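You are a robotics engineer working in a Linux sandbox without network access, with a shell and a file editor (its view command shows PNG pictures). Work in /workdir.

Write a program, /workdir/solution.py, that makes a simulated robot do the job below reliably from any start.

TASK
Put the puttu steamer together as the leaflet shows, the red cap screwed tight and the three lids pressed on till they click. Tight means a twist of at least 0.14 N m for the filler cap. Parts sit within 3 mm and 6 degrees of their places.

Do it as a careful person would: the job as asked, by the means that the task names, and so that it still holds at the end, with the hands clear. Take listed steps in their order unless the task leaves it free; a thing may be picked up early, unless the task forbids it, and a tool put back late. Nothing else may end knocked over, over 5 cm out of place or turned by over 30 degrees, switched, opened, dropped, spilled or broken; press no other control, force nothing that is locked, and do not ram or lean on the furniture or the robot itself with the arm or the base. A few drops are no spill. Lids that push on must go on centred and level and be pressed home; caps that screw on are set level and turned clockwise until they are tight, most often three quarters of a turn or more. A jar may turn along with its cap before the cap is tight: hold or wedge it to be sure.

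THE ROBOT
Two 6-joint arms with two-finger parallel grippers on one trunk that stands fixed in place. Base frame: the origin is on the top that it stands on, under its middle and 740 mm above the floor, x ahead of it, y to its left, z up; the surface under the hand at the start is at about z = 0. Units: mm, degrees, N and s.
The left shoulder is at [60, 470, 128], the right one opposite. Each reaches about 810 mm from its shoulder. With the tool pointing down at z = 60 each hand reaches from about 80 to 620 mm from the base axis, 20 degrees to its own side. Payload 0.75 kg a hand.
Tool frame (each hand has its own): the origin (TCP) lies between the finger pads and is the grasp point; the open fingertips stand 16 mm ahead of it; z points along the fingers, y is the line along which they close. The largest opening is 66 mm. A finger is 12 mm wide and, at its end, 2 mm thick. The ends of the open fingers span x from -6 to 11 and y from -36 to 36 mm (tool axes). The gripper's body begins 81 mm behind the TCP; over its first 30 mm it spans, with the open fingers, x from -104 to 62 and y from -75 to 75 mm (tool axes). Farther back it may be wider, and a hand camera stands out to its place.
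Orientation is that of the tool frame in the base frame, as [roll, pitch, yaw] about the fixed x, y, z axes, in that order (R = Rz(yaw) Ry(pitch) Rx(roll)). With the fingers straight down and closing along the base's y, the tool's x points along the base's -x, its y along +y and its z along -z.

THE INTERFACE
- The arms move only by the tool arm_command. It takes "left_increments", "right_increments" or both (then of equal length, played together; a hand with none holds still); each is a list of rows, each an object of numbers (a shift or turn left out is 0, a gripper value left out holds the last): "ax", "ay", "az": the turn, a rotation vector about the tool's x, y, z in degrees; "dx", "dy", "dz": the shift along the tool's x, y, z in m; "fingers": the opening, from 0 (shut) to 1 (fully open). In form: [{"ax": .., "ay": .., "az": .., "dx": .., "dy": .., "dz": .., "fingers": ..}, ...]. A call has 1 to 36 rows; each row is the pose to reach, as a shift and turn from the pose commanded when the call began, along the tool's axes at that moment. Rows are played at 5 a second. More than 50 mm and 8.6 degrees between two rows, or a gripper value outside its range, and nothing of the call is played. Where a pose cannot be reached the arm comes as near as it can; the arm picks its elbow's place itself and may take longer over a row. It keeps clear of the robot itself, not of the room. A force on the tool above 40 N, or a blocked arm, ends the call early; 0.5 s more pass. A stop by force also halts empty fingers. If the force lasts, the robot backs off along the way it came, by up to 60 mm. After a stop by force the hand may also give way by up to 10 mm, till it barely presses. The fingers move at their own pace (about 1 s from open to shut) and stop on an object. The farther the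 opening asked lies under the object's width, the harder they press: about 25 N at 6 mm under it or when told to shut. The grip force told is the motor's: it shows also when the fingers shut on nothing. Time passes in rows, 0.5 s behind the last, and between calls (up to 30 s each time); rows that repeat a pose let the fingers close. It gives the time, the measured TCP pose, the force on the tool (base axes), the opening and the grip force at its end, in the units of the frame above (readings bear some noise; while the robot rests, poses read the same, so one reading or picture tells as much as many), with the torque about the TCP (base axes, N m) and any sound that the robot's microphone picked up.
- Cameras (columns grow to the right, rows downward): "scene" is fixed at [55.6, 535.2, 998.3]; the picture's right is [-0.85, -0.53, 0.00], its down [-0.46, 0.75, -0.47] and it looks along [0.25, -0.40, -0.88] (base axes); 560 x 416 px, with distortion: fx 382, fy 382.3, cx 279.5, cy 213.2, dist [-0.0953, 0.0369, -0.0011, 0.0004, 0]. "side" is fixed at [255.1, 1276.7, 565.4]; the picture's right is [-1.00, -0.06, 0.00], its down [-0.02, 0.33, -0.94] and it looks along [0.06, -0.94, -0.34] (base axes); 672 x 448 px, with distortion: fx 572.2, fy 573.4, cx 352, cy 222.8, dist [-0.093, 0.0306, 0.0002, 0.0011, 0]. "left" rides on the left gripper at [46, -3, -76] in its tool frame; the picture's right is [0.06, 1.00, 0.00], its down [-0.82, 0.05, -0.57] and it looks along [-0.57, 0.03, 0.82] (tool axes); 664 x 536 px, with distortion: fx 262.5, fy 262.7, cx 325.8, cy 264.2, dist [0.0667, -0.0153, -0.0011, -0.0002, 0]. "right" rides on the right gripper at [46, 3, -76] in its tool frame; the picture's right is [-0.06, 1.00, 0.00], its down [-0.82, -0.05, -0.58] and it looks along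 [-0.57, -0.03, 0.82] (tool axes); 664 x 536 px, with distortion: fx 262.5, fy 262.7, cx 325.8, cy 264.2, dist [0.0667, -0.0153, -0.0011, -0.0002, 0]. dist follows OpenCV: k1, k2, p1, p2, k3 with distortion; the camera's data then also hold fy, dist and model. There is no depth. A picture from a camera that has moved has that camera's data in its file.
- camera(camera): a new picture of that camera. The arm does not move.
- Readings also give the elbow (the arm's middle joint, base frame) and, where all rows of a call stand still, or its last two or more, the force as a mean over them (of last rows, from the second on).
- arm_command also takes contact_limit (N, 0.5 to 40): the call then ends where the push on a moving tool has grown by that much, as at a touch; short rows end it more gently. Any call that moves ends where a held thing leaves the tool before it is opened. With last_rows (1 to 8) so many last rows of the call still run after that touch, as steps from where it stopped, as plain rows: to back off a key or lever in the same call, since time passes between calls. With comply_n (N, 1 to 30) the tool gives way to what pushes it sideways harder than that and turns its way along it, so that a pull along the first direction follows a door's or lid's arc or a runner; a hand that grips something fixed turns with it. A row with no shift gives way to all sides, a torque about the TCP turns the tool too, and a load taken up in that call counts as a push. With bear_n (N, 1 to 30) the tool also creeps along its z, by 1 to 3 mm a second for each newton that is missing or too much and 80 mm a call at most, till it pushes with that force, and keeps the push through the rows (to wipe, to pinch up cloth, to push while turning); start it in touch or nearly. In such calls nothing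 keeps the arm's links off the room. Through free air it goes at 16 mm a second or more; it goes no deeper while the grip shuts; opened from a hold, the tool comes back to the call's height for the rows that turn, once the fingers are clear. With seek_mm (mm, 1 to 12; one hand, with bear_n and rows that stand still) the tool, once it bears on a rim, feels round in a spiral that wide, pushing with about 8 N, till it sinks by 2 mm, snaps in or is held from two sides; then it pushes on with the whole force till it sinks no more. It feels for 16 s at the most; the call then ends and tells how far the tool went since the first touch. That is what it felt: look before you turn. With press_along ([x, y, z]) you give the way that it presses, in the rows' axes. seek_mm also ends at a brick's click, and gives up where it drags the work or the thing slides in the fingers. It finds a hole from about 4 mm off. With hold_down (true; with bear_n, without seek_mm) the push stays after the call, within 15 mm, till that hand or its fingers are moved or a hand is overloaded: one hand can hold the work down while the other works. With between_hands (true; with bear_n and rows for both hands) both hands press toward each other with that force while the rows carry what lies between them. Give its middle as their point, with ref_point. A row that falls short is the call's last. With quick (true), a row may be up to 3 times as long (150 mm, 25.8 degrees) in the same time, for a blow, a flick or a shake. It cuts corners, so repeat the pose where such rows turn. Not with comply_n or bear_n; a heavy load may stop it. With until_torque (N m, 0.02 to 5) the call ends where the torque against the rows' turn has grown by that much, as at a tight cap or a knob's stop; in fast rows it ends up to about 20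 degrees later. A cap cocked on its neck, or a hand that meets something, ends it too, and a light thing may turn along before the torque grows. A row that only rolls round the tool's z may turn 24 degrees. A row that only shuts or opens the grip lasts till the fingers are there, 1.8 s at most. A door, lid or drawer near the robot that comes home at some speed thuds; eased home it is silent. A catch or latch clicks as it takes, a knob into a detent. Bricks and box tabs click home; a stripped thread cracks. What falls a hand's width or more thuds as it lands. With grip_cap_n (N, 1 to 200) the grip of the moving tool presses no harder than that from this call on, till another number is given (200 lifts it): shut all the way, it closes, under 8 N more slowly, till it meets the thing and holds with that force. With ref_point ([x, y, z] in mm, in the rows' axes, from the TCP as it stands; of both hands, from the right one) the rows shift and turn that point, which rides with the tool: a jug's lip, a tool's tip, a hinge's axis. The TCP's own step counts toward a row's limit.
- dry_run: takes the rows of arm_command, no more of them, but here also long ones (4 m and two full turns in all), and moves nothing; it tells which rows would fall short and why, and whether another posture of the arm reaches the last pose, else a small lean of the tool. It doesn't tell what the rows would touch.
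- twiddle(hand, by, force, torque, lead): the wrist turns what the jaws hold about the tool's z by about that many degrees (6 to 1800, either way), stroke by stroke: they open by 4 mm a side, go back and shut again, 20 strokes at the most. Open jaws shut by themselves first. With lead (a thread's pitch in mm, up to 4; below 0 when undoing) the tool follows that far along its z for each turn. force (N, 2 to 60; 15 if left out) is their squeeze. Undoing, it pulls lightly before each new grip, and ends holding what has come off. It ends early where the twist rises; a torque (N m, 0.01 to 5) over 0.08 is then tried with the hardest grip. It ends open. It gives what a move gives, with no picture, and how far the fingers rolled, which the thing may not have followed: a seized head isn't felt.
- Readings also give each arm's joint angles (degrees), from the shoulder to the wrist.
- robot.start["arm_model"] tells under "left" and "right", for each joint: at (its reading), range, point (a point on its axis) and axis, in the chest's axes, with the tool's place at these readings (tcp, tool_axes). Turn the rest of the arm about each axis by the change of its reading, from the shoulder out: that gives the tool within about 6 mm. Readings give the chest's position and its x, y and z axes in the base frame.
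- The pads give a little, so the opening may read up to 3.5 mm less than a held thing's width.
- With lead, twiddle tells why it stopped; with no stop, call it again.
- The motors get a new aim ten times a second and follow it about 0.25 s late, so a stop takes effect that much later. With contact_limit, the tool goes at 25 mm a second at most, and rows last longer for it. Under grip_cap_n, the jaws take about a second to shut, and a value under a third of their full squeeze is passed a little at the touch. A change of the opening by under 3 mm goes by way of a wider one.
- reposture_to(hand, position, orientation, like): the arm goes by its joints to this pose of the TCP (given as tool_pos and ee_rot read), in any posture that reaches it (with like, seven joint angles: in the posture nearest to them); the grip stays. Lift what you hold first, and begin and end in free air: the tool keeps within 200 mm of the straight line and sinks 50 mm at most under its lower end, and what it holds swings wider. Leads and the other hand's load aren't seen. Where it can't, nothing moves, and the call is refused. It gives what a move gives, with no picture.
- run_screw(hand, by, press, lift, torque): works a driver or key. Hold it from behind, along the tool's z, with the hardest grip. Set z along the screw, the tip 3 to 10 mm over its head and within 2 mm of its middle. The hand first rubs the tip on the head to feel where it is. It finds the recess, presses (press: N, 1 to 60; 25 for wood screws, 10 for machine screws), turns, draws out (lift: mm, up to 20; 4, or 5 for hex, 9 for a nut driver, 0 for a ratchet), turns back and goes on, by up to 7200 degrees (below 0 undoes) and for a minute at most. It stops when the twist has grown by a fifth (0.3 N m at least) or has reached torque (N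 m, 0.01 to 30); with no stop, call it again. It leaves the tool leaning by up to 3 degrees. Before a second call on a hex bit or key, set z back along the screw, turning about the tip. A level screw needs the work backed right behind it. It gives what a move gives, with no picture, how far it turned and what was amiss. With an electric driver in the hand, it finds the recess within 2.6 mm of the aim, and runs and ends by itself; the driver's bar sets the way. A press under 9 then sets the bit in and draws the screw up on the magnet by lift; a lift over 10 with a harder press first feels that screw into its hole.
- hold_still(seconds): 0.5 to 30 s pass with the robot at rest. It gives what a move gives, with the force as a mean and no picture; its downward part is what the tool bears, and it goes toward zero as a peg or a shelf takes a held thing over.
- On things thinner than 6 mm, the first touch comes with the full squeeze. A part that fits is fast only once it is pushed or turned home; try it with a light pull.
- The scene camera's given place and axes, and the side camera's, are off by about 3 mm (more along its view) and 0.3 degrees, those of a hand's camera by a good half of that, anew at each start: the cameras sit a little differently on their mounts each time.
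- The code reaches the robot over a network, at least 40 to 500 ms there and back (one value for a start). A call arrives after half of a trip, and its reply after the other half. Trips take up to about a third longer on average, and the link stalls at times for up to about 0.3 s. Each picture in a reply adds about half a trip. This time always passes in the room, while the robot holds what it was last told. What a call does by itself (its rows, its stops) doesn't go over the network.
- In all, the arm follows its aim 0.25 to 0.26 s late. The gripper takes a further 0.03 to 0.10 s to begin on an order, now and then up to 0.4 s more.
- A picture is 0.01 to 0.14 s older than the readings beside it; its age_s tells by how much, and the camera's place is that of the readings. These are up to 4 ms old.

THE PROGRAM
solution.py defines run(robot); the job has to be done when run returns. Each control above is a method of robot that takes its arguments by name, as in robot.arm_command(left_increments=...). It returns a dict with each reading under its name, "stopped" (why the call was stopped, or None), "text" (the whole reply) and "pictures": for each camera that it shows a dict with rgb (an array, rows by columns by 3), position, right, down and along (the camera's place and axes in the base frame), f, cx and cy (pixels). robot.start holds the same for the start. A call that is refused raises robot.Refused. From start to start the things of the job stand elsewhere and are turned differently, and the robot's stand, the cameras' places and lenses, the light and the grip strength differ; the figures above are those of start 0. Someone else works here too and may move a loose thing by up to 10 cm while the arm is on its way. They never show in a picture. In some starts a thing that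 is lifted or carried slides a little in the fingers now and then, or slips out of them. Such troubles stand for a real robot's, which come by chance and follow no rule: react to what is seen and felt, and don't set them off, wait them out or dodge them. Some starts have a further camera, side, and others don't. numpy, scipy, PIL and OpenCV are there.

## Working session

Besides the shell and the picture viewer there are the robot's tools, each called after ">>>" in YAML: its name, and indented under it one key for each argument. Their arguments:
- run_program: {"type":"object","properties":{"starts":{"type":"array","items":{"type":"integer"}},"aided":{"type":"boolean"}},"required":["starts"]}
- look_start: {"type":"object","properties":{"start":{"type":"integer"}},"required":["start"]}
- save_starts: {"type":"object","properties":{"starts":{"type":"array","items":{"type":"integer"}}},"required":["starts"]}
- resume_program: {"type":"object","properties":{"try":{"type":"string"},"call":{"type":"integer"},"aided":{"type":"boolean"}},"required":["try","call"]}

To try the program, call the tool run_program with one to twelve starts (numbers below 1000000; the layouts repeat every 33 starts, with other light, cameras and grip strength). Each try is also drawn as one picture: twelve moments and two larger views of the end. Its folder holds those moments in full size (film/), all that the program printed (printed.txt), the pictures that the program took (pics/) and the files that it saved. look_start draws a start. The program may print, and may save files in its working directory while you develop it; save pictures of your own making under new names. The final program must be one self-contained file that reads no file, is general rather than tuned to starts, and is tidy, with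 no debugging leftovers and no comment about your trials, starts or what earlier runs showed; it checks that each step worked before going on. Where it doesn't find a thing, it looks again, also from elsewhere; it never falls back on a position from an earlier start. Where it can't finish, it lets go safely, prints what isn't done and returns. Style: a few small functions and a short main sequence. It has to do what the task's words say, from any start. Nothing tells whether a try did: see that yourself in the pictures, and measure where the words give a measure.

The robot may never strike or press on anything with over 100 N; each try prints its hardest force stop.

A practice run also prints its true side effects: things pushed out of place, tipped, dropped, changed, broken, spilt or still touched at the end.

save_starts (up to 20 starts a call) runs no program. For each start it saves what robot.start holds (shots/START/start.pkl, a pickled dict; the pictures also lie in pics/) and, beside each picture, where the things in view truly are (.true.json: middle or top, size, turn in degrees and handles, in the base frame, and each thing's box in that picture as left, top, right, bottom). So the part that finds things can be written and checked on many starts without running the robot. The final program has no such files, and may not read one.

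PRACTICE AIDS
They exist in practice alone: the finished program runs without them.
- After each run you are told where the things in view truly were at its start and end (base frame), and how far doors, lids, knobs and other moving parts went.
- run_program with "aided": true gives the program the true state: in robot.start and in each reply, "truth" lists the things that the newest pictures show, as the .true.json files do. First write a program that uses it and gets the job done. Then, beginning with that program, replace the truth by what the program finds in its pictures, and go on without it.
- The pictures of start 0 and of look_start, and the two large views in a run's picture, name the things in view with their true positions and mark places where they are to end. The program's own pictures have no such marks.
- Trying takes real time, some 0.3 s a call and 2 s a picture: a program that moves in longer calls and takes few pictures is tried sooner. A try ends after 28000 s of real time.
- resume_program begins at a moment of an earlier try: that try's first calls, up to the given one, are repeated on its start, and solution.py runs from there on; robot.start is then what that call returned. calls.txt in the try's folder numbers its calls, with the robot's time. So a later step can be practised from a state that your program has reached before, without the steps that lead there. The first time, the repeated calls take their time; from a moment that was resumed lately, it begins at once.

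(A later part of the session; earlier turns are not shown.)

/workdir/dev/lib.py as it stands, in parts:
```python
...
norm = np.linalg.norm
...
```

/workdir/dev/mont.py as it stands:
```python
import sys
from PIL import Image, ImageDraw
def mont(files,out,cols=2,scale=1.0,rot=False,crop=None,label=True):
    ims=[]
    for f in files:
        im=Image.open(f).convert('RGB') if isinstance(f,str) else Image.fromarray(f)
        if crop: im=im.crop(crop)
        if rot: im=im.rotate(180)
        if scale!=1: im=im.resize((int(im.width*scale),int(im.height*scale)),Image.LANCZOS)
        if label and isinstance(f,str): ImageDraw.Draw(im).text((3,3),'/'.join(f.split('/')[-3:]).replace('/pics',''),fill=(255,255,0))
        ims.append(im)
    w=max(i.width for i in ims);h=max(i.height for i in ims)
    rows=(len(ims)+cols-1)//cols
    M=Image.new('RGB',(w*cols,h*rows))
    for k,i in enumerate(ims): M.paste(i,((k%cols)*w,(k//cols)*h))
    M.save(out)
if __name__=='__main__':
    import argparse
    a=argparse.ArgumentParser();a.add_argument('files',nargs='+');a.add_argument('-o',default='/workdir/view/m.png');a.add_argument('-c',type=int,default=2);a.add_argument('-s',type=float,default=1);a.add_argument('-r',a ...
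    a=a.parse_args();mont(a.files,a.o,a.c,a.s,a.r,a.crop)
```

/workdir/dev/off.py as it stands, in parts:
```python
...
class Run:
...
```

>>> run_program:
  starts: [14,19,20,21,22,23,24,25,26,27,28,29]
  aided: true

```text
start 14: the program ran to its end; ended at 1230 s after 580 calls; force stops 0; side effects: none; picture: runs/015_start14/film.png
truly, at the start (base frame, mm): puttu steamer middle [344.0, 55.0, 50.0], turned -88.0 degrees; puttu tube middle [552.0, 653.0, 28.0], turned -5.0 degrees; stemmed sieve middle [509.0, 3.0, 44.0], turned 2.0 degrees; coir grip middle [407.0, 511.0, 29.0], turned -29.0 degrees; puttu tube middle [94.0, 335.0, 28.0], turned -88.0 degrees; stemmed sieve middle [188.0, -67.0, 44.0], turned 133.0 degrees; coir grip middle [275.0, 453.0, 32.0], turned -38.0 degrees; puttu tube middle [320.0, 257.0, 75.0], turned -47.0 degrees; stemmed sieve middle [173.0, -192.0, 44.0], turned -126.0 degrees; coir grip middle [174.0, 76.0, 20.0], turned 85.0 degrees; filler cap middle [176.0, -277.0, 10.0], turned -117.0 degrees; vented lid middle [480.0, -298.0, 28.0], turned 28.0 degrees; vented lid middle [371.0, -419.0, 16.0], turned -5.0 degrees; vented lid middle [384.0, -291.0, 28.0], turned 108.0 degrees; tube board middle [372.0, 355.0, 6.0], turned -90.0 degrees; sieve board middle [372.0, -245.0, 6.0], turned -90.0 degrees
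truly, at the end (base frame, mm): puttu steamer middle [342.0, 53.0, 50.0], turned -89.0 degrees; puttu tube middle [394.0, 54.0, 145.0], turned -115.0 degrees; stemmed sieve middle [317.0, 7.0, 144.0], turned 14.0 degrees; coir grip middle [394.0, 54.0, 138.0], turned -141.0 degrees; puttu tube middle [315.0, 98.0, 145.0], turned 19.0 degrees; stemmed sieve middle [315.0, 97.0, 144.0], turned 151.0 degrees; coir grip middle [315.0, 99.0, 138.0], turned -97.0 degrees; puttu tube middle [316.0, 8.0, 145.0], turned -66.0 degrees; stemmed sieve middle [393.0, 54.0, 144.0], turned -94.0 degrees; coir grip middle [317.0, 8.0, 138.0], turned 57.0 degrees; filler cap middle [342.0, 53.0, 92.0], turned 119.0 degrees; vented lid middle [315.0, 98.0, 211.0], turned -44.0 degrees; vented lid middle [316.0, 8.0, 211.0], turned 13.0 degrees; vented lid middle [394.0, 54.0, 211.0], turned 18.0 degrees; tube board middle [384.0, 356.0, 6.0], turned -90.0 degrees; sieve board middle [372.0, -245.0, 6.0], turned -90.0 degrees
Looking again: the cap cannot be reached
The steamer is put together.

start 19: the program ran to its end; ended at 957 s after 505 calls; force stops 0; side effects: none; picture: runs/015_start19/film.png
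truly, at the start (base frame, mm): puttu steamer middle [372.0, -45.0, 50.0], turned -90.0 degrees; puttu tube middle [508.0, 253.0, 75.0], turned 39.0 degrees; stemmed sieve middle [192.0, -317.0, 44.0], turned 40.0 degrees; coir grip middle [197.0, 280.0, 27.0], turned -61.0 degrees; puttu tube middle [234.0, 369.0, 75.0], turned -163.0 degrees; stemmed sieve middle [269.0, -417.0, 56.0], turned -176.0 degrees; coir grip middle [351.0, 387.0, 32.0], turned 145.0 degrees; puttu tube middle [358.0, 257.0, 75.0], turned -39.0 degrees; stemmed sieve middle [337.0, -414.0, 56.0], turned -21.0 degrees; coir grip middle [172.0, 79.0, 20.0], turned -138.0 degrees; filler cap middle [515.0, -297.0, 22.0], turned -98.0 degrees; vented lid middle [199.0, -235.0, 23.0], turned -65.0 degrees; vented lid middle [439.0, -337.0, 28.0], turned 167.0 degrees; vented lid middle [221.0, -147.0, 16.0], turned 90.0 degrees; tube board middle [373.0, 264.0, 6.0], turned -90.0 degrees; sieve board middle [372.0, -345.0, 6.0], turned -90.0 degrees
truly, at the end (base frame, mm): puttu steamer middle [369.0, -52.0, 50.0], turned -98.0 degrees; puttu tube middle [337.0, -93.0, 145.0], turned -9.0 degrees; stemmed sieve middle [338.0, -93.0, 144.0], turned 115.0 degrees; coir grip middle [338.0, -93.0, 138.0], turned 37.0 degrees; puttu tube middle [349.0, -4.0, 145.0], turned 89.0 degrees; stemmed sieve middle [421.0, -59.0, 144.0], turned 118.0 degrees; coir grip middle [348.0, -3.0, 138.0], turned 135.0 degrees; puttu tube middle [420.0, -59.0, 145.0], turned -76.0 degrees; stemmed sieve middle [349.0, -3.0, 144.0], turned -41.0 degrees; coir grip middle [420.0, -59.0, 138.0], turned -176.0 degrees; filler cap middle [369.0, -52.0, 92.0], turned -107.0 degrees; vented lid middle [337.0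, -93.0, 211.0], turned -170.0 degrees; vented lid middle [349.0, -4.0, 211.0], turned -151.0 degrees; vented lid middle [420.0, -59.0, 211.0], turned 62.0 degrees; sieve board middle [372.0, -345.0, 6.0], turned -90.0 degrees; tube board middle [373.0, 264.0, 6.0], turned -90.0 degrees
The steamer is put together.

start 20: the program ran to its end; ended at 1038 s after 505 calls; force stops 0; side effects: none; picture: runs/015_start20/film.png
truly, at the start (base frame, mm): puttu steamer middle [372.0, 5.0, 50.0], turned -90.0 degrees; puttu tube middle [461.0, 245.0, 75.0], turned -177.0 degrees; stemmed sieve middle [322.0, -328.0, 56.0], turned 3.0 degrees; coir grip middle [447.0, 497.0, 20.0], turned 61.0 degrees; puttu tube middle [325.0, 344.0, 75.0], turned -171.0 degrees; stemmed sieve middle [395.0, -393.0, 56.0], turned -172.0 degrees; coir grip middle [171.0, 140.0, 20.0], turned -54.0 degrees; puttu tube middle [58.0, 282.0, 28.0], turned -98.0 degrees; stemmed sieve middle [445.0, -171.0, 56.0], turned -57.0 degrees; coir grip middle [185.0, 45.0, 20.0], turned -109.0 degrees; filler cap middle [418.0, -326.0, 22.0], turned 31.0 degrees; vented lid middle [486.0, -462.0, 22.0], turned 88.0 degrees; vented lid middle [186.0, -273.0, 16.0], turned -10.0 degrees; vented lid middle [320.0, -204.0, 28.0], turned 21.0 degrees; tube board middle [359.0, 299.0, 6.0], turned -89.0 degrees; sieve board middle [372.0, -295.0, 6.0], turned -90.0 degrees
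truly, at the end (base frame, mm): puttu steamer middle [371.0, 19.0, 50.0], turned -99.0 degrees; puttu tube middle [338.0, -22.0, 145.0], turned 154.0 degrees; stemmed sieve middle [337.0, -22.0, 144.0], turned 35.0 degrees; coir grip middle [351.0, 67.0, 138.0], turned 2.0 degrees; puttu tube middle [422.0, 11.0, 145.0], turned 140.0 degrees; stemmed sieve middle [422.0, 11.0, 144.0], turned 117.0 degrees; coir grip middle [421.0, 11.0, 138.0], turned -73.0 degrees; puttu tube middle [351.0, 67.0, 145.0], turned 100.0 degrees; stemmed sieve middle [351.0, 68.0, 144.0], turned -69.0 degrees; coir grip middle [339.0, -22.0, 138.0], turned -117.0 degrees; filler cap middle [371.0, 19.0, 92.0], turned 47.0 degrees; vented lid middle [351.0, 67.0, 211.0], turned -170.0 degrees; vented lid middle [338.0, -22.0, 211.0], turned -113.0 degrees; vented lid middle [422.0, 11.0, 211.0], turned -9.0 degrees; tube board middle [359.0, 299.0, 6.0], turned -89.0 degrees; sieve board middle [372.0, -295.0, 6.0], turned -90.0 degrees
The steamer is put together.

start 21: the program ran to its end; ended at 937 s after 482 calls; force stops 0; side effects: none; picture: runs/015_start21/film.png
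truly, at the start (base frame, mm): puttu steamer middle [352.0, -35.0, 50.0], turned -89.0 degrees; puttu tube middle [498.0, 396.0, 75.0], turned 154.0 degrees; stemmed sieve middle [352.0, -454.0, 56.0], turned 75.0 degrees; coir grip middle [337.0, 357.0, 32.0], turned -178.0 degrees; puttu tube middle [490.0, 276.0, 75.0], turned -105.0 degrees; stemmed sieve middle [445.0, -298.0, 56.0], turned -115.0 degrees; coir grip middle [226.0, 319.0, 32.0], turned -6.0 degrees; puttu tube middle [408.0, 156.0, 75.0], turned -165.0 degrees; stemmed sieve middle [393.0, -529.0, 44.0], turned 104.0 degrees; coir grip middle [184.0, 149.0, 27.0], turned -56.0 degrees; filler cap middle [181.0, -126.0, 10.0], turned -166.0 degrees; vented lid middle [173.0, -48.0, 16.0], turned 55.0 degrees; vented lid middle [255.0, -414.0, 28.0], turned -98.0 degrees; vented lid middle [188.0, -305.0, 23.0], turned 98.0 degrees; tube board middle [360.0, 279.0, 6.0], turned -92.0 degrees; steamer leaflet middle [647.0, -20.0, 133.0], turned -91.0 degrees
truly, at the end (base frame, mm): puttu steamer middle [339.0, -47.0, 50.0], turned -93.0 degrees; puttu tube middle [315.0, -1.0, 145.0], turned 102.0 degrees; stemmed sieve middle [311.0, -92.0, 144.0], turned 128.0 degrees; coir grip middle [391.0, -50.0, 138.0], turned -133.0 degrees; puttu tube middle [391.0, -50.0, 145.0], turned -138.0 degrees; stemmed sieve middle [314.0, -2.0, 144.0], turned -89.0 degrees; coir grip middle [315.0, -1.0, 138.0], turned 72.0 degrees; puttu tube middle [311.0, -91.0, 145.0], turned 173.0 degrees; stemmed sieve middle [391.0, -50.0, 144.0], turned 145.0 degrees; coir grip middle [311.0, -92.0, 138.0], turned -81.0 degrees; filler cap middle [339.0, -47.0, 92.0], turned -159.0 degrees; vented lid middle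 [315.0, -1.0, 211.0], turned 73.0 degrees; vented lid middle [311.0, -91.0, 211.0], turned -60.0 degrees; vented lid middle [391.0, -50.0, 211.0], turned -49.0 degrees; sieve board middle [360.0, -351.0, 6.0], turned -95.0 degrees; tube board middle [360.0, 279.0, 6.0], turned -92.0 degrees
The steamer is put together.

start 22: the program ran to its end; ended at 1140 s after 533 calls; force stops 0; side effects: none; picture: runs/015_start22/film.png
truly, at the start (base frame, mm): puttu steamer middle [238.0, 49.0, 50.0], turned -177.0 degrees; puttu tube middle [90.0, 241.0, 27.0], turned 95.0 degrees; stemmed sieve middle [193.0, -308.0, 44.0], turned 3.0 degrees; coir grip middle [392.0, 318.0, 32.0], turned 65.0 degrees; puttu tube middle [403.0, 457.0, 75.0], turned 131.0 degrees; stemmed sieve middle [449.0, -116.0, 56.0], turned -150.0 degrees; coir grip middle [420.0, 220.0, 32.0], turned 140.0 degrees; puttu tube middle [285.0, 534.0, 63.0], turned 162.0 degrees; stemmed sieve middle [272.0, -185.0, 56.0], turned 144.0 degrees; coir grip middle [231.0, 342.0, 32.0], turned -114.0 degrees; filler cap middle [514.0, -255.0, 22.0], turned 23.0 degrees; vented lid middle [168.0, -138.0, 16.0], turned -132.0 degrees; vented lid middle [541.0, -375.0, 23.0], turned 135.0 degrees; vented lid middle [390.0, -399.0, 25.0], turned -71.0 degrees; tube board middle [372.0, 355.0, 6.0], turned -90.0 degrees; sieve board middle [372.0, -245.0, 6.0], turned -90.0 degrees
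truly, at the end (base frame, mm): puttu steamer middle [237.0, 49.0, 50.0], turned -177.0 degrees; puttu tube middle [190.0, 73.0, 145.0], turned 162.0 degrees; stemmed sieve middle [240.0, -3.0, 144.0], turned -87.0 degrees; coir grip middle [189.0, 74.0, 138.0], turned 46.0 degrees; puttu tube middle [240.0, -3.0, 145.0], turned 63.0 degrees; stemmed sieve middle [191.0, 74.0, 144.0], turned -118.0 degrees; coir grip middle [240.0, -3.0, 138.0], turned 85.0 degrees; puttu tube middle [280.0, 78.0, 145.0], turned 85.0 degrees; stemmed sieve middle [280.0, 79.0, 144.0], turned 156.0 degrees; coir grip middle [280.0, 78.0, 138.0], turned -179.0 degrees; filler cap middle [237.0, 49.0, 92.0], turned 35.0 degrees; vented lid middle [280.0, 78.0, 211.0], turned -109.0 degrees; vented lid middle [190.0, 73.0, 211.0], turned -153.0 degrees; vented lid middle [240.0, -3.0, 211.0], turned 41.0 degrees; tube board middle [372.0, 355.0, 6.0], turned -90.0 degrees; sieve board middle [372.0, -245.0, 6.0], turned -90.0 degrees
Looking again: the coir grip is not where it was
The steamer is put together.

start 23: the program ran to its end; ended at 1180 s after 606 calls; force stops 0; side effects: none; picture: runs/015_start23/film.png
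truly, at the start (base frame, mm): puttu steamer middle [322.0, 5.0, 50.0], turned -90.0 degrees; puttu tube middle [238.0, 369.0, 75.0], turned 80.0 degrees; stemmed sieve middle [316.0, -344.0, 56.0], turned 101.0 degrees; coir grip middle [151.0, 282.0, 28.0], turned -1.0 degrees; puttu tube middle [438.0, 447.0, 75.0], turned -126.0 degrees; stemmed sieve middle [145.0, -325.0, 44.0], turned -25.0 degrees; coir grip middle [503.0, 352.0, 26.0], turned 49.0 degrees; puttu tube middle [361.0, 206.0, 75.0], turned -14.0 degrees; stemmed sieve middle [449.0, -305.0, 56.0], turned -149.0 degrees; coir grip middle [165.0, 58.0, 20.0], turned -35.0 degrees; filler cap middle [184.0, -172.0, 22.0], turned -32.0 degrees; vented lid middle [335.0, -185.0, 28.0], turned 75.0 degrees; vented lid middle [436.0, -389.0, 28.0], turned -157.0 degrees; vented lid middle [290.0, -448.0, 25.0], turned 86.0 degrees; steamer leaflet middle [597.0, 23.0, 133.0], turned -90.0 degrees; tube board middle [320.0, 303.0, 6.0], turned -90.0 degrees
truly, at the end (base frame, mm): puttu steamer middle [320.0, 15.0, 50.0], turned -95.0 degrees; puttu tube middle [298.0, 62.0, 145.0], turned 57.0 degrees; stemmed sieve middle [372.0, 12.0, 144.0], turned -171.0 degrees; coir grip middle [298.0, 62.0, 138.0], turned 137.0 degrees; puttu tube middle [291.0, -27.0, 145.0], turned 160.0 degrees; stemmed sieve middle [291.0, -28.0, 144.0], turned -140.0 degrees; coir grip middle [372.0, 12.0, 138.0], turned 2.0 degrees; puttu tube middle [372.0, 11.0, 145.0], turned -28.0 degrees; stemmed sieve middle [299.0, 61.0, 144.0], turned -132.0 degrees; coir grip middle [292.0, -27.0, 138.0], turned -18.0 degrees; filler cap middle [320.0, 15.0, 92.0], turned -47.0 degrees; vented lid middle [298.0, 62.0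, 211.0], turned -17.0 degrees; vented lid middle [372.0, 11.0, 211.0], turned 98.0 degrees; vented lid middle [291.0, -27.0, 211.0], turned 51.0 degrees; tube board middle [320.0, 303.0, 6.0], turned -90.0 degrees; sieve board middle [322.0, -295.0, 6.0], turned -90.0 degrees
Looking again: the lid is not where it was
Looking again: the lid sits badly in the fingers
The steamer is put together.

start 24: the program ran to its end; ended at 1996 s after 769 calls; force stops 0; side effects: none; picture: runs/015_start24/film.png
truly, at the start (base frame, mm): puttu steamer middle [322.0, 55.0, 50.0], turned -90.0 degrees; puttu tube middle [624.0, 364.0, 28.0], turned -100.0 degrees; stemmed sieve middle [83.0, -254.0, 13.0], turned 84.0 degrees; coir grip middle [222.0, 456.0, 32.0], turned -29.0 degrees; puttu tube middle [412.0, 253.0, 75.0], turned 104.0 degrees; stemmed sieve middle [236.0, -461.0, 13.0], turned -45.0 degrees; coir grip middle [281.0, 302.0, 32.0], turned -144.0 degrees; puttu tube middle [314.0, 417.0, 75.0], turned 59.0 degrees; stemmed sieve middle [376.0, -235.0, 56.0], turned 156.0 degrees; coir grip middle [419.0, 533.0, 20.0], turned 82.0 degrees; filler cap middle [117.0, -181.0, 10.0], turned 165.0 degrees; vented lid middle [269.0, -122.0, 28.0], turned -95.0 degrees; vented lid middle [415.0, -147.0, 28.0], turned -3.0 degrees; vented lid middle [357.0, -432.0, 16.0], turned -104.0 degrees; tube board middle [322.0, 355.0, 6.0], turned -90.0 degrees; sieve board middle [322.0, -245.0, 6.0], turned -90.0 degrees
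truly, at the end (base frame, mm): puttu steamer middle [318.0, 59.0, 50.0], turned -93.0 degrees; puttu tube middle [294.0, 106.0, 145.0], turned -96.0 degrees; stemmed sieve middle [294.0, 106.0, 144.0], turned 101.0 degrees; coir grip middle [294.0, 105.0, 138.0], turned 64.0 degrees; puttu tube middle [289.0, 16.0, 145.0], turned 72.0 degrees; stemmed sieve middle [289.0, 16.0, 144.0], turned 52.0 degrees; coir grip middle [371.0, 57.0, 138.0], turned -177.0 degrees; puttu tube middle [370.0, 56.0, 145.0], turned 25.0 degrees; stemmed sieve middle [369.0, 57.0, 144.0], turned -77.0 degrees; coir grip middle [289.0, 16.0, 138.0], turned -29.0 degrees; filler cap middle [318.0, 59.0, 92.0], turned -69.0 degrees; vented lid middle [294.0, 106.0, 211.0], turned -89.0 degrees; vented lid middle [370.0, 56.0, 211.0], turned 41.0 degrees; vented lid middle [289.0, 16.0, 211.0], turned -105.0 degrees; tube board middle [322.0, 355.0, 6.0], turned -90.0 degrees; sieve board middle [322.0, -245.0, 6.0], turned -90.0 degrees
Looking again: there is no free way
Looking again: a pose lies out of reach
Looking again: the sieve is not where it was
Looking again: a pose lies out of reach
The steamer is put together.

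start 25: the program ran to its end; ended at 2114 s after 900 calls; force stops 0; side effects: puttu sieve is still touched; picture: runs/015_start25/film.png
truly, at the start (base frame, mm): puttu steamer middle [369.0, -33.0, 50.0], turned -5.0 degrees; puttu tube middle [652.0, 383.0, 27.0], turned -86.0 degrees; stemmed sieve middle [572.0, -558.0, 13.0], turned 36.0 degrees; coir grip middle [322.0, 378.0, 32.0], turned 163.0 degrees; puttu tube middle [495.0, 241.0, 75.0], turned -50.0 degrees; stemmed sieve middle [599.0, -358.0, 13.0], turned 103.0 degrees; coir grip middle [226.0, 401.0, 29.0], turned 57.0 degrees; puttu tube middle [179.0, 73.0, 63.0], turned -93.0 degrees; stemmed sieve middle [259.0, -332.0, 56.0], turned -30.0 degrees; coir grip middle [188.0, 210.0, 28.0], turned 104.0 degrees; filler cap middle [197.0, -421.0, 10.0], turned 109.0 degrees; vented lid middle [332.0, -444.0, 28.0], turned 89.0 degrees; vented lid middle [374.0, -190.0, 25.0], turned -107.0 degrees; vented lid middle [272.0, -249.0, 28.0], turned 74.0 degrees; tube board middle [361.0, 257.0, 6.0], turned -90.0 degrees; sieve board middle [372.0, -345.0, 6.0], turned -90.0 degrees
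truly, at the end (base frame, mm): puttu steamer middle [367.0, -37.0, 50.0], turned -7.0 degrees; puttu tube middle [372.0, 14.0, 145.0], turned -85.0 degrees; stemmed sieve middle [319.0, -59.0, 144.0], turned -134.0 degrees; coir grip middle [322.0, 378.0, 32.0], turned 163.0 degrees; puttu tube middle [409.0, -68.0, 145.0], turned -77.0 degrees; stemmed sieve middle [282.0, -475.0, 342.0], turned 92.0 degrees; coir grip middle [226.0, 401.0, 29.0], turned 57.0 degrees; puttu tube middle [319.0, -58.0, 145.0], turned -119.0 degrees; stemmed sieve middle [372.0, 13.0, 144.0], turned 95.0 degrees; coir grip middle [188.0, 210.0, 27.0], turned 104.0 degrees; filler cap middle [367.0, -37.0, 92.0], turned -139.0 degrees; vented lid middle [332.0, -444.0, 28.0], turned 89.0 degrees; vented lid middle [374.0, -190.0, 25.0], turned -107.0 degrees; vented lid middle [272.0, -249.0, 28.0], turned 74.0 degrees; sieve board middle [372.0, -345.0, 6.0], turned -90.0 degrees; tube board middle [361.0, 257.0, 6.0], turned -90.0 degrees
Looking again: there is no place to put the sieve
Looking again: there is no place to put the sieve
Looking again: there is no place to put the sieve
Looking again: there is no place to put the sieve
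Looking again: there is no place to put the sieve
Looking again: there is no place to put the sieve
Looking again: there is no place to put the sieve
Looking again: list index out of range
Looking again: there is no place to put the sieve
Looking again: there is no place to put the sieve
Looking again: there is no place to put the sieve
Looking again: list index out of range
While finishing: there is no place to put the sieve
Not done: 1 x sieve, 3 x coir grip, 3 x lid

start 26: the program ran to its end; ended at 1495 s after 726 calls; force stops 0; side effects: none; picture: runs/015_start26/film.png
truly, at the start (base frame, mm): puttu steamer middle [364.0, 13.0, 50.0], turned -89.0 degrees; puttu tube middle [377.0, 326.0, 75.0], turned -97.0 degrees; stemmed sieve middle [388.0, -175.0, 56.0], turned 127.0 degrees; coir grip middle [356.0, 410.0, 32.0], turned -8.0 degrees; puttu tube middle [131.0, 248.0, 63.0], turned -107.0 degrees; stemmed sieve middle [188.0, -395.0, 56.0], turned -51.0 degrees; coir grip middle [172.0, 93.0, 20.0], turned 95.0 degrees; puttu tube middle [276.0, 200.0, 75.0], turned -174.0 degrees; stemmed sieve middle [226.0, -302.0, 56.0], turned 45.0 degrees; coir grip middle [492.0, 368.0, 28.0], turned 164.0 degrees; filler cap middle [149.0, -53.0, 10.0], turned -26.0 degrees; vented lid middle [145.0, -183.0, 22.0], turned -117.0 degrees; vented lid middle [423.0, -458.0, 23.0], turned -106.0 degrees; vented lid middle [311.0, -449.0, 25.0], turned -13.0 degrees; tube board middle [322.0, 305.0, 6.0], turned -90.0 degrees; sieve board middle [322.0, -295.0, 6.0], turned -90.0 degrees
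truly, at the end (base frame, mm): puttu steamer middle [357.0, 24.0, 50.0], turned -94.0 degrees; puttu tube middle [328.0, -19.0, 145.0], turned -138.0 degrees; stemmed sieve middle [334.0, 70.0, 144.0], turned -178.0 degrees; coir grip middle [334.0, 71.0, 138.0], turned -52.0 degrees; puttu tube middle [334.0, 70.0, 145.0], turned -112.0 degrees; stemmed sieve middle [328.0, -20.0, 144.0], turned -149.0 degrees; coir grip middle [328.0, -19.0, 138.0], turned 65.0 degrees; puttu tube middle [410.0, 20.0, 145.0], turned -178.0 degrees; stemmed sieve middle [409.0, 20.0, 144.0], turned 178.0 degrees; coir grip middle [410.0, 20.0, 138.0], turned 117.0 degrees; filler cap middle [357.0, 24.0, 92.0], turned -32.0 degrees; vented lid middle [334.0, 70.0, 211.0], turned -65.0 degrees; vented lid middle [328.0, -19.0, 211.0], turned 3.0 degrees; vented lid middle [410.0, 20.0, 211.0], turned 138.0 degrees; tube board middle [322.0, 305.0, 6.0], turned -90.0 degrees; sieve board middle [322.0, -295.0, 6.0], turned -90.0 degrees
Looking again: a part has slipped from the fingers
Looking again: a pose lies out of reach
Looking again: the sieve does not go on
The steamer is put together.

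start 27: the program ran to its end; ended at 1196 s after 566 calls; force stops 0; side effects: none; picture: runs/015_start27/film.png
truly, at the start (base frame, mm): puttu steamer middle [400.0, 50.0, 50.0], turned -91.0 degrees; puttu tube middle [335.0, 646.0, 28.0], turned 180.0 degrees; stemmed sieve middle [274.0, -345.0, 56.0], turned -144.0 degrees; coir grip middle [416.0, 356.0, 32.0], turned 155.0 degrees; puttu tube middle [384.0, 252.0, 75.0], turned 171.0 degrees; stemmed sieve middle [445.0, -247.0, 56.0], turned -173.0 degrees; coir grip middle [169.0, 231.0, 20.0], turned 60.0 degrees; puttu tube middle [659.0, 406.0, 28.0], turned 90.0 degrees; stemmed sieve middle [295.0, -214.0, 56.0], turned 50.0 degrees; coir grip middle [228.0, 392.0, 32.0], turned -25.0 degrees; filler cap middle [187.0, -208.0, 10.0], turned -113.0 degrees; vented lid middle [542.0, -321.0, 23.0], turned -70.0 degrees; vented lid middle [352.0, -328.0, 28.0], turned 87.0 degrees; vented lid middle [350.0, -428.0, 24.0], turned -110.0 degrees; tube board middle [372.0, 355.0, 6.0], turned -90.0 degrees; sieve board middle [364.0, -268.0, 6.0], turned -86.0 degrees
truly, at the end (base frame, mm): puttu steamer middle [393.0, 54.0, 50.0], turned -94.0 degrees; puttu tube middle [445.0, 51.0, 145.0], turned -10.0 degrees; stemmed sieve middle [444.0, 50.0, 144.0], turned -7.0 degrees; coir grip middle [364.0, 10.0, 138.0], turned 111.0 degrees; puttu tube middle [364.0, 11.0, 145.0], turned 147.0 degrees; stemmed sieve middle [363.0, 10.0, 144.0], turned -149.0 degrees; coir grip middle [444.0, 51.0, 138.0], turned 164.0 degrees; puttu tube middle [370.0, 100.0, 145.0], turned 158.0 degrees; stemmed sieve middle [370.0, 100.0, 144.0], turned 64.0 degrees; coir grip middle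 [370.0, 101.0, 138.0], turned -44.0 degrees; filler cap middle [393.0, 54.0, 92.0], turned -55.0 degrees; vented lid middle [370.0, 100.0, 211.0], turned -15.0 degrees; vented lid middle [364.0, 11.0, 211.0], turned 133.0 degrees; vented lid middle [445.0, 51.0, 211.0], turned 32.0 degrees; tube board middle [372.0, 355.0, 6.0], turned -90.0 degrees; sieve board middle [364.0, -268.0, 6.0], turned -86.0 degrees
Looking again: a part has slipped from the fingers
The steamer is put together.

start 28: the program ran to its end; ended at 1393 s after 593 calls; force stops 0; side effects: none; picture: runs/015_start28/film.png
truly, at the start (base frame, mm): puttu steamer middle [409.0, -41.0, 50.0], turned -89.0 degrees; puttu tube middle [173.0, 149.0, 63.0], turned -124.0 degrees; stemmed sieve middle [225.0, -113.0, 44.0], turned 111.0 degrees; coir grip middle [364.0, 143.0, 32.0], turned -6.0 degrees; puttu tube middle [315.0, 438.0, 63.0], turned 130.0 degrees; stemmed sieve middle [398.0, -381.0, 56.0], turned 28.0 degrees; coir grip middle [319.0, 330.0, 32.0], turned -40.0 degrees; puttu tube middle [417.0, 352.0, 75.0], turned 78.0 degrees; stemmed sieve middle [370.0, -530.0, 44.0], turned -62.0 degrees; coir grip middle [207.0, 349.0, 29.0], turned 101.0 degrees; filler cap middle [227.0, -345.0, 22.0], turned -120.0 degrees; vented lid middle [318.0, -259.0, 28.0], turned -64.0 degrees; vented lid middle [232.0, -434.0, 28.0], turned 129.0 degrees; vented lid middle [473.0, -441.0, 28.0], turned -91.0 degrees; tube board middle [372.0, 255.0, 6.0], turned -90.0 degrees; steamer leaflet middle [645.0, -24.0, 133.0], turned -91.0 degrees
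truly, at the end (base frame, mm): puttu steamer middle [391.0, -47.0, 50.0], turned -103.0 degrees; puttu tube middle [355.0, -86.0, 145.0], turned -147.0 degrees; stemmed sieve middle [375.0, 3.0, 144.0], turned 138.0 degrees; coir grip middle [356.0, -86.0, 138.0], turned 26.0 degrees; puttu tube middle [376.0, 2.0, 145.0], turned 117.0 degrees; stemmed sieve middle [441.0, -59.0, 144.0], turned 56.0 degrees; coir grip middle [442.0, -59.0, 138.0], turned 29.0 degrees; puttu tube middle [441.0, -59.0, 145.0], turned 6.0 degrees; stemmed sieve middle [356.0, -86.0, 144.0], turned 7.0 degrees; coir grip middle [376.0, 1.0, 138.0], turned -130.0 degrees; filler cap middle [391.0, -47.0, 92.0], turned -168.0 degrees; vented lid middle [376.0, 2.0, 211.0], turned -107.0 degrees; vented lid middle [355.0, -86.0, 211.0], turned 58.0 degrees; vented lid middle [441.0, -59.0, 211.0], turned -82.0 degrees; sieve board middle [372.0, -345.0, 6.0], turned -90.0 degrees; tube board middle [372.0, 255.0, 6.0], turned -90.0 degrees
Looking again: the lid sits badly in the fingers
Looking again: the lid is not where it was
The steamer is put together.

start 29: the program ran to its end; ended at 1115 s after 544 calls; force stops 0; side effects: none; picture: runs/015_start29/film.png
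truly, at the start (base frame, mm): puttu steamer middle [372.0, 55.0, 50.0], turned -90.0 degrees; puttu tube middle [399.0, 438.0, 75.0], turned 172.0 degrees; stemmed sieve middle [438.0, -427.0, 44.0], turned -59.0 degrees; coir grip middle [182.0, 243.0, 20.0], turned -99.0 degrees; puttu tube middle [279.0, 540.0, 63.0], turned -75.0 degrees; stemmed sieve middle [294.0, -273.0, 56.0], turned -14.0 degrees; coir grip middle [427.0, 305.0, 32.0], turned -25.0 degrees; puttu tube middle [650.0, 364.0, 28.0], turned -86.0 degrees; stemmed sieve middle [380.0, -472.0, 13.0], turned 137.0 degrees; coir grip middle [212.0, 52.0, 20.0], turned 108.0 degrees; filler cap middle [230.0, -120.0, 22.0], turned -29.0 degrees; vented lid middle [474.0, -303.0, 28.0], turned 156.0 degrees; vented lid middle [187.0, -211.0, 21.0], turned 71.0 degrees; vented lid middle [260.0, -365.0, 28.0], turned -130.0 degrees; tube board middle [372.0, 355.0, 6.0], turned -90.0 degrees; sieve board middle [372.0, -245.0, 6.0], turned -90.0 degrees
truly, at the end (base frame, mm): puttu steamer middle [369.0, 60.0, 50.0], turned -90.0 degrees; puttu tube middle [343.0, 15.0, 145.0], turned 130.0 degrees; stemmed sieve middle [421.0, 59.0, 144.0], turned 101.0 degrees; coir grip middle [343.0, 106.0, 138.0], turned -128.0 degrees; puttu tube middle [421.0, 60.0, 145.0], turned 156.0 degrees; stemmed sieve middle [344.0, 105.0, 144.0], turned -110.0 degrees; coir grip middle [421.0, 60.0, 138.0], turned -54.0 degrees; puttu tube middle [343.0, 106.0, 145.0], turned -83.0 degrees; stemmed sieve middle [343.0, 16.0, 144.0], turned 27.0 degrees; coir grip middle [343.0, 15.0, 138.0], turned 97.0 degrees; filler cap middle [369.0, 60.0, 92.0], turned -150.0 degrees; vented lid middle [421.0, 60.0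, 211.0], turned 87.0 degrees; vented lid middle [343.0, 106.0, 211.0], turned 108.0 degrees; vented lid middle [343.0, 15.0, 211.0], turned 149.0 degrees; tube board middle [372.0, 355.0, 6.0], turned -90.0 degrees; sieve board middle [372.0, -245.0, 6.0], turned -90.0 degrees
The steamer is put together.
```

```bash
cd /workdir; cp -r src bak/src_run015; for s in 14 22 23 24 25 26 27 28; do echo "--- $s"; grep -E -B3 "TROUBLE" runs/015_start$s/dbg.txt | grep -v -E "guess|spot|^--" | cut -c1-165 | head -18; done
```

```text
--- 14
148 354s opened [-0.1  0.4  0.  -0.1 -0.1  0.1] [ 2.5 -3.9  1.1]
151 358s locate v151 pot@[344.9  55.3  51.5] t0 0.79 [ 1.9 -0.8 -0.3  0.  -0.1 -0.1]
151 358s == stroke left 0.00 2
151 358s == TROUBLE the cap cannot be reached 
--- 22
367 787s result [ 0.3  0.6 35.7] 1.29 0.63
367 787s == coir grip [233.9 342.5  31.7] 0.07 left 0.00 30.00 1.00 False
370 795s locate v370 coir grip@[243.5 340.1  32.5] t0 0.19 [ 9.5 -2.3  0.8  0.1 -0.   0. ]
370 795s == TROUBLE the coir grip is not where it was 
--- 23
409 788s result [ 0.7 -0.9 35.7] 0.39 0.88
409 788s == lid [ 288.2 -445.9   25.9] 20.70 right 30.00 33.91 1.51 False
413 802s locate v413 lid@[ 279.  -465.1   27. ] t23 0.15 [ -9.2 -19.3   1.1   2.    1.9  -0. ]
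413 802s == TROUBLE the lid is not where it was 
492 968s shut 16.70 22.00 [-4.7 -0.8  0. ]
494 970s held v494 lid@[ 434.1 -384.9   72. ] t1 0.83 [-0.  -0.1 -0.6 -0.4 -1.1  0.1]
494 970s fitting inf 0 0
494 970s == TROUBLE the lid sits badly in the fingers 
--- 24
45 107s == stock [] []
45 107s == cap [ 116.  -181.7   11.1] 0.04 right 10.00 22.30 1.03 False
45 107s == TROUBLE there is no free way 
302 812s fitting 3.06 40 14
305 818s held v305 sieve@[233.   62.6 278.6] t1 0.93 [ 0.4  0.5 -0.7  0.  -0.2 -0. ]
305 818s locate v305 tube@[292.8 103.2 145.8] t2 0.86 [ 1.6 -3.9 -0.8 -1.8  1.7 -0. ]
305 818s == TROUBLE a pose lies out of reach 
382 1035s result [-0.9  0.6 16.1] 1.15 0.87
382 1035s == sieve [ 232.4 -433.6   45.1] 3.02 right 50.00 90.34 5.50 False
385 1048s locate v385 sieve@[ 235.4 -444.2   46.3] t6 0.32 [  3.  -10.6   1.2  -0.9  -4.6  -0. ]
385 1048s == TROUBLE the sieve is not where it was 
632 1680s == lid [ 268.2 -122.7   29. ] 8.13 left 10.00 34.28 0.42 False
636 1697s locate v636 lid@[ 268.1 -120.4   28.7] t1 0.78 [-0.1  2.3 -0.3  6.8  2.7  0. ]
638 1700s locate v638 lid@[ 268.2 -120.2   28.8] t0 0.80 [ 0.1  0.2  0.1  0.5  0.8 -0. ]
639 1702s == TROUBLE a pose lies out of reach 
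--- 25
408 917s at grip [ 2.5  0.6  2.2  0.   0.3 -0. ]
409 919s shut 2.40 29.10 [-5.1 -1.7  1.9]
411 921s held v411 sieve@[ 601.7 -358.3   52.5] t100 0.71 [ 1.5  0.7 -3.6 -0.  -2.3  0. ]
411 921s == TROUBLE there is no place to put the sieve 
456 1025s == stock [] [('cap', np.True_), ('tube', np.True_), ('tube', np.True_), ('tube', np.True_), ('sieve', True), ('sieve', True)]
456 1025s == TROUBLE there is no place to put the sieve 
500 1131s == stock [] [('cap', np.True_), ('tube', np.True_), ('tube', np.True_), ('tube', np.True_), ('sieve', True), ('sieve', True)]
500 1131s == TROUBLE there is no place to put the sieve 
544 1240s == stock [] [('cap', np.True_), ('tube', np.True_), ('tube', np.True_), ('tube', np.True_), ('sieve', True), ('sieve', True)]
544 1240s == TROUBLE there is no place to put the sieve 
588 1352s == stock [] [('cap', np.True_), ('tube', np.True_), ('tube', np.True_), ('tube', np.True_), ('sieve', True), ('sieve', True)]
588 1352s == TROUBLE there is no place to put the sieve 
632 1462s == stock [] [('cap', np.True_), ('tube', np.True_), ('tube', np.True_), ('tube', np.True_), ('sieve', True), ('sieve', True)]
632 1462s == TROUBLE there is no place to put the sieve 
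676 1568s == stock [] [('cap', np.True_), ('tube', np.True_), ('tube', np.True_), ('tube', np.True_), ('sieve', True), ('sieve', True)]
676 1568s == TROUBLE there is no place to put the sieve 
720 1675s locate v692 pot@[371.2 -37.2  49.7] t0 0.95 [ 0.1  0.  -0.7  0.1 -0.   0. ]
720 1675s locate v686 tube@[376.6  14.7 145. ] t0 0.69 [-0.2  0.3  0.4 -1.2 -0.2  0. ]
--- 26
145 357s locate v145 tube@[380.2 327.4  75.6] t0 0.83 [ 0.2  0.1  0.3  0.  -0.  -0. ]
148 362s at grip [ 0.9  0.5  1.3  0.   0.1 -0.1]
149 364s shut 50.40 31.00 [0.1 1.2 5.2]
150 367s == TROUBLE a part has slipped from the fingers 
321 706s SLID 0.52 0.82
321 706s held v321 sieve@[410.6 -44.2 273.6] t11 0.82 [  5.9   0.    5.6  -1.5 -10.    1.1]
321 706s locate v321 tube@[411.5  17.7 144.9] t2 0.87 [-2.3 -1.5 -0.1 -2.   0.6 -0. ]
321 706s == TROUBLE a pose lies out of reach 
424 915s held v424 sieve@[420.1  26.7 252.9] t1 0.82 [-0.   0.1  0.1  0.  -0.1 -0. ]
426 917s held v426 sieve@[420.9  27.1 262.6] t1 0.75 [ 0.7 -0.2  0.9 -0.1 -0.3  0.2]
426 917s locate v426 tube@[416.7  20.4 141.4] t1 0.00 [ 0.  0.  0. -0.  0. -0.]
426 917s == TROUBLE the sieve does not go on 
--- 27
238 546s held v238 tube@[285.  255.8  83.8] t92 0.93 [ 0.8  0.8  0.5 -0.1 -0.3  0. ]
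238 546s fitting 1.78 0 16
239 550s EVENT stopped in row 15 (left hand): the held thing left the tool; the commanded pose is now the measured one
239 550s == TROUBLE a part has slipped from the fingers 
--- 28
402 940s shut 16.30 33.50 [-6.3 -1.2  1.6]
404 943s held v404 lid@[ 470.7 -443.    70.4] t1 0.78 [ 0.3  0.3 -0.3 -0.5 -1.1  0.2]
404 943s fitting inf 0 0
404 943s == TROUBLE the lid sits badly in the fingers 
459 1090s locate v459 lid@[205.5   9.6  13.3] t0 0.77 [ 1.4  3.7 -3.8 -0.5 -0.1 -0. ]
459 1090s == lid [205.5   9.6  13.3] 0.03 left 20.00 34.25 0.80 False
464 1107s locate v464 lid@[195.4  21.1  13.6] t0 0.12 [-10.1  11.4   0.3   0.   -0.    0. ]
464 1107s == TROUBLE the lid is not where it was 
```

```bash
cd /workdir/dev; cat > t_mv.py <<'E'
# list truth changes of things not near the fingers, and truth-vs-tool for slips
from off import *
for name in sys.argv[1:]:
    r=Run(name);known=[];print(name)
    for i,(n,k,x) in enumerate(r.calls):
        if 'left_tool_pos' in x: tools=[np.array(x[s+'_tool_pos']) for s in('left','right')];ops=[x[s+'_opening'] for s in('left','right')]
        for t in x.get('truth') or []:
            c=np.array(t['centre'],float)
            near=min(norm(c-p) for p in tools)<90
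            same=[q for q in known if q[0]==t['name']]
            d=min([(norm(c-q[1]),j) for j,q in enumerate(same)],default=(999,0))
            if d[0]<(6 if 'steamer' not in t['name'] else 12): same[d[1]][2]=i;continue
            known.append([t['name'],c,i])
            if i>46 and not near and c[2]<120 and not('cap' in t['name'] and c[2]>85): print('  ',i,t['name'],c,t['tilt'],'from',same[d[1]][1:] if same else None)
E
python3 t_mv.py 015_start{14,22,23,24,26,27,28} | cut -c1-150
```

```text
015_start14
   243 pot rest [422. 965.  23.] 0 from None
   243 spill dish [242. 961.   7.] 0 from None
   273 coir grip [414. 512.  29.] 20 from [array([407., 511.,  29.]), 272]
   273 coir grip [285. 453.  32.] 0 from [array([275., 453.,  32.]), 272]
   273 tube board [384. 356.   6.] 0 from [array([372., 355.,   6.]), 272]
015_start22
   151 tier board [ 394.  517. -194.] 0 from None
015_start23
   412 vented lid [ 217. -509.   16.] 0 from [array([ 290., -448.,   25.]), 411]
015_start24
015_start26
015_start27
   180 pot rest [422. 965.  23.] 0 from None
   180 spill dish [242. 961.   7.] 0 from None
   186 tier board [ 394.  517. -194.] 0 from None
   239 puttu tube [301. 192.  34.] 81 from [array([289., 256.,  40.]), 236]
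015_start28
```

```bash
cd /workdir; grep -E "^(13[4-9]|14[0-9]|15[01]) " runs/015_start14/dbg.txt | cut -c1-150; grep -A1 "list index" runs/015_start25/dbg.txt | head -1 | cut -c300-1000; grep -E "==" runs/015_start24/dbg.txt | cut -c1-140 | sed -n 1,60p | grep -v stroke
```

```text
134 338s step [ 343.4   55.4  106.4  -38.6 -174.8   -0.1] [ 0.2 -1.  11.6] [ -7. -17.  22.] [-89.0, 126.0]
135 339s step [ 342.9   55.9  104.5  -40.4 -174.    -0.5] [-2.9  3.6 10.5] [-11. -14.   1.] [-89.0, 126.0]
136 340s step [ 342.8   56.   104.4  -41.1 -173.7   -0.5] [ 1.2 -0.8 12.2] [ 0. -2. 16.] [-89.0, 126.0]
137 341s step [ 342.7   56.1  104.3  -42.6 -173.4   -0.5] [ 0.3 -2.6 11.9] [ 1.  0. 18.] [-89.0, 126.0]
138 342s step [ 342.7   56.2  104.   -44.3 -172.9   -0.5] [-1.8  3.2 10.6] [-11.  -6.  11.] [-89.0, 126.0]
139 343s step [ 342.6   56.2  103.7  -45.9 -172.3   -0.7] [-2.1  3.1 10.9] [-7. -6. 12.] [-89.0, 126.0]
140 344s step [ 342.5   56.3  103.2  -47.9 -171.8   -0.7] [ 2.  -4.2 13.2] [ 5.  8. 15.] [-89.0, 126.0]
141 345s step [ 342.7   56.3  103.3  -48.5 -171.6   -0.5] [-0.1  0.8 11.8] [ 8.  6. 13.] [-89.0, 126.0]
142 346s step [ 342.8   56.3  103.   -50.1 -171.2   -0.5] [ 3.1 -5.  13. ] [ 6.  8. 21.] [-89.0, 126.0]
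143 347s step [ 342.8   56.4  102.9  -51.5 -170.7   -0.6] [-3.5  4.1  8.7] [-15. -10.  20.] [-89.0, 126.0]
144 348s step [ 342.6   56.6  102.5  -53.1 -170.3   -0.6] [ 2.3 -4.3 11.2] [ 5.  5. 17.] [-89.0, 126.0]
145 350s step [ 342.7   56.6  102.3  -54.4 -169.8   -0.4] [ 3.2 -3.9 11.2] [ 4.  5. 19.] [-89.0, 126.0]
146 351s step [ 342.6   56.7  102.1  -56.  -169.2   -0.6] [-2.1  3.7  6.9] [-16. -12.  20.] [-89.0, 126.0]
146 351s turned [ 4.1 -0.8 74.1] [-2.1  3.7  6.9] [-16. -12.  20.] False
148 354s opened [-0.1  0.4  0.  -0.1 -0.1  0.1] [ 2.5 -3.9  1.1]
151 358s locate v151 pot@[344.9  55.3  51.5] t0 0.79 [ 1.9 -0.8 -0.3  0.  -0.1 -0.1]
151 358s == stroke left 0.00 2
151 358s == TROUBLE the cap cannot be reached 
t.part and (seat.shape is TUBE or not seat.home) and not shown(bench, views, seat.part, .5):\n                                                                   ~~~~~^^^^^^^^^^^^^^^^^^^^^^^^^^^^^\n  File "solution.py", line 917, in shown\n    return bench.locate(part, best_views(bench, views, top), 2.5, 4 if part.shape is TUBE else 1, least)\n           ~~~~~~~~~~~~^^^^^^^^^^^^^^^^^^^^^^^^^^^^^^^^^^^^^^^^^^^^^^^^^^^^^^^^^^^^^^^^^^^^^^^^^^^^^^^^^\n  File "solution.py", line 741, in locate\n    dbg(\'locate\', views[-1], found, score, untwist(inv(frame) @ found.pose @ inv(part.pose) @ frame))\n                  ~~~~~^^^^\nIndexError: list index out of range\n'
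45 107s == stock [] []
45 107s == cap [ 116.  -181.7   11.1] 0.04 right 10.00 22.30 1.03 False
45 107s == TROUBLE there is no free way 
91 262s == stock [] []
91 262s == cap [ 115.7 -181.7   10. ] 0.04 right -10.00 21.43 2.47 False
185 529s == tube [407.8 255.   75.6] 0.30 left 10.00 104.37 0.15 False
213 586s == tube [308.5 418.4  75.5] 1.45 left 10.00 104.37 0.16 False
240 639s == tube [619.6 367.9  31.4] 90.23 left 120.00 62.17 8.02 tube@[120. 172.  28.] t92
263 724s == tube [118.7 171.7  28.1] 93.14 left 50.00 104.49 4.05 False
291 780s == sieve [ 375.2 -234.1   57.7] 0.29 right 40.00 91.27 3.93 False
305 818s == TROUBLE a pose lies out of reach 
344 923s == stock [] [('cap', np.True_), ('tube', np.True_), ('tube', np.True_), ('tube', np.True_)]
354 975s == sieve [120.2  93.3  47.4] 1.03 left 20.00 92.25 1.66 False
382 1035s == sieve [ 232.4 -433.6   45.1] 3.02 right 50.00 90.34 5.50 False
385 1048s == TROUBLE the sieve is not where it was 
432 1177s == stock [] [('cap', np.True_), ('tube', np.True_), ('tube', np.True_), ('tube', np.True_), ('sieve', True)]
432 1177s == sieve [  84.1 -254.    14.2] 99.35 right 60.00 49.17 6.93 sieve@[120.  -80.   43.9] t0
452 1251s == sieve [119.3 -75.7  47.4] 0.35 left 10.00 92.28 1.22 False
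480 1313s == sieve [ 236.1 -460.5   13.2] 104.28 right 100.00 42.73 10.55 sieve@[ 204. -227.   25.] t100
502 1388s == sieve [ 207.3 -225.3   25.8] 101.15 left -50.00 46.51 6.89 sieve@[393.  256.   55.9] t0
524 1457s == sieve [391.8 254.4  58. ] 0.76 left 20.00 92.25 1.66 False
551 1511s == coir grip [413.8 535.6  21. ] 0.14 left 10.00 30.34 0.94 False
579 1572s == coir grip [276.8 303.5  32.2] 0.07 left 10.00 30.34 0.99 False
606 1628s == coir grip [216.9 457.4  32. ] 0.11 left -10.00 29.47 1.94 False
632 1680s == lid [ 268.2 -122.7   29. ] 8.13 left 10.00 34.28 0.42 False
639 1702s == TROUBLE a pose lies out of reach 
683 1817s == stock [] [('cap', np.True_), ('tube', np.True_), ('tube', np.True_), ('tube', np.True_), ('sieve', True), ('sieve', True), ('si
683 1817s == lid [ 268.  -122.2   27.8] 0.10 left 20.00 34.25 0.74 False
711 1881s == lid [ 414.2 -145.9   27.3] 1.01 right 30.00 33.91 1.77 False
737 1933s == lid [ 357.7 -431.5   17. ] 1.59 right 20.00 34.25 0.94 False
```

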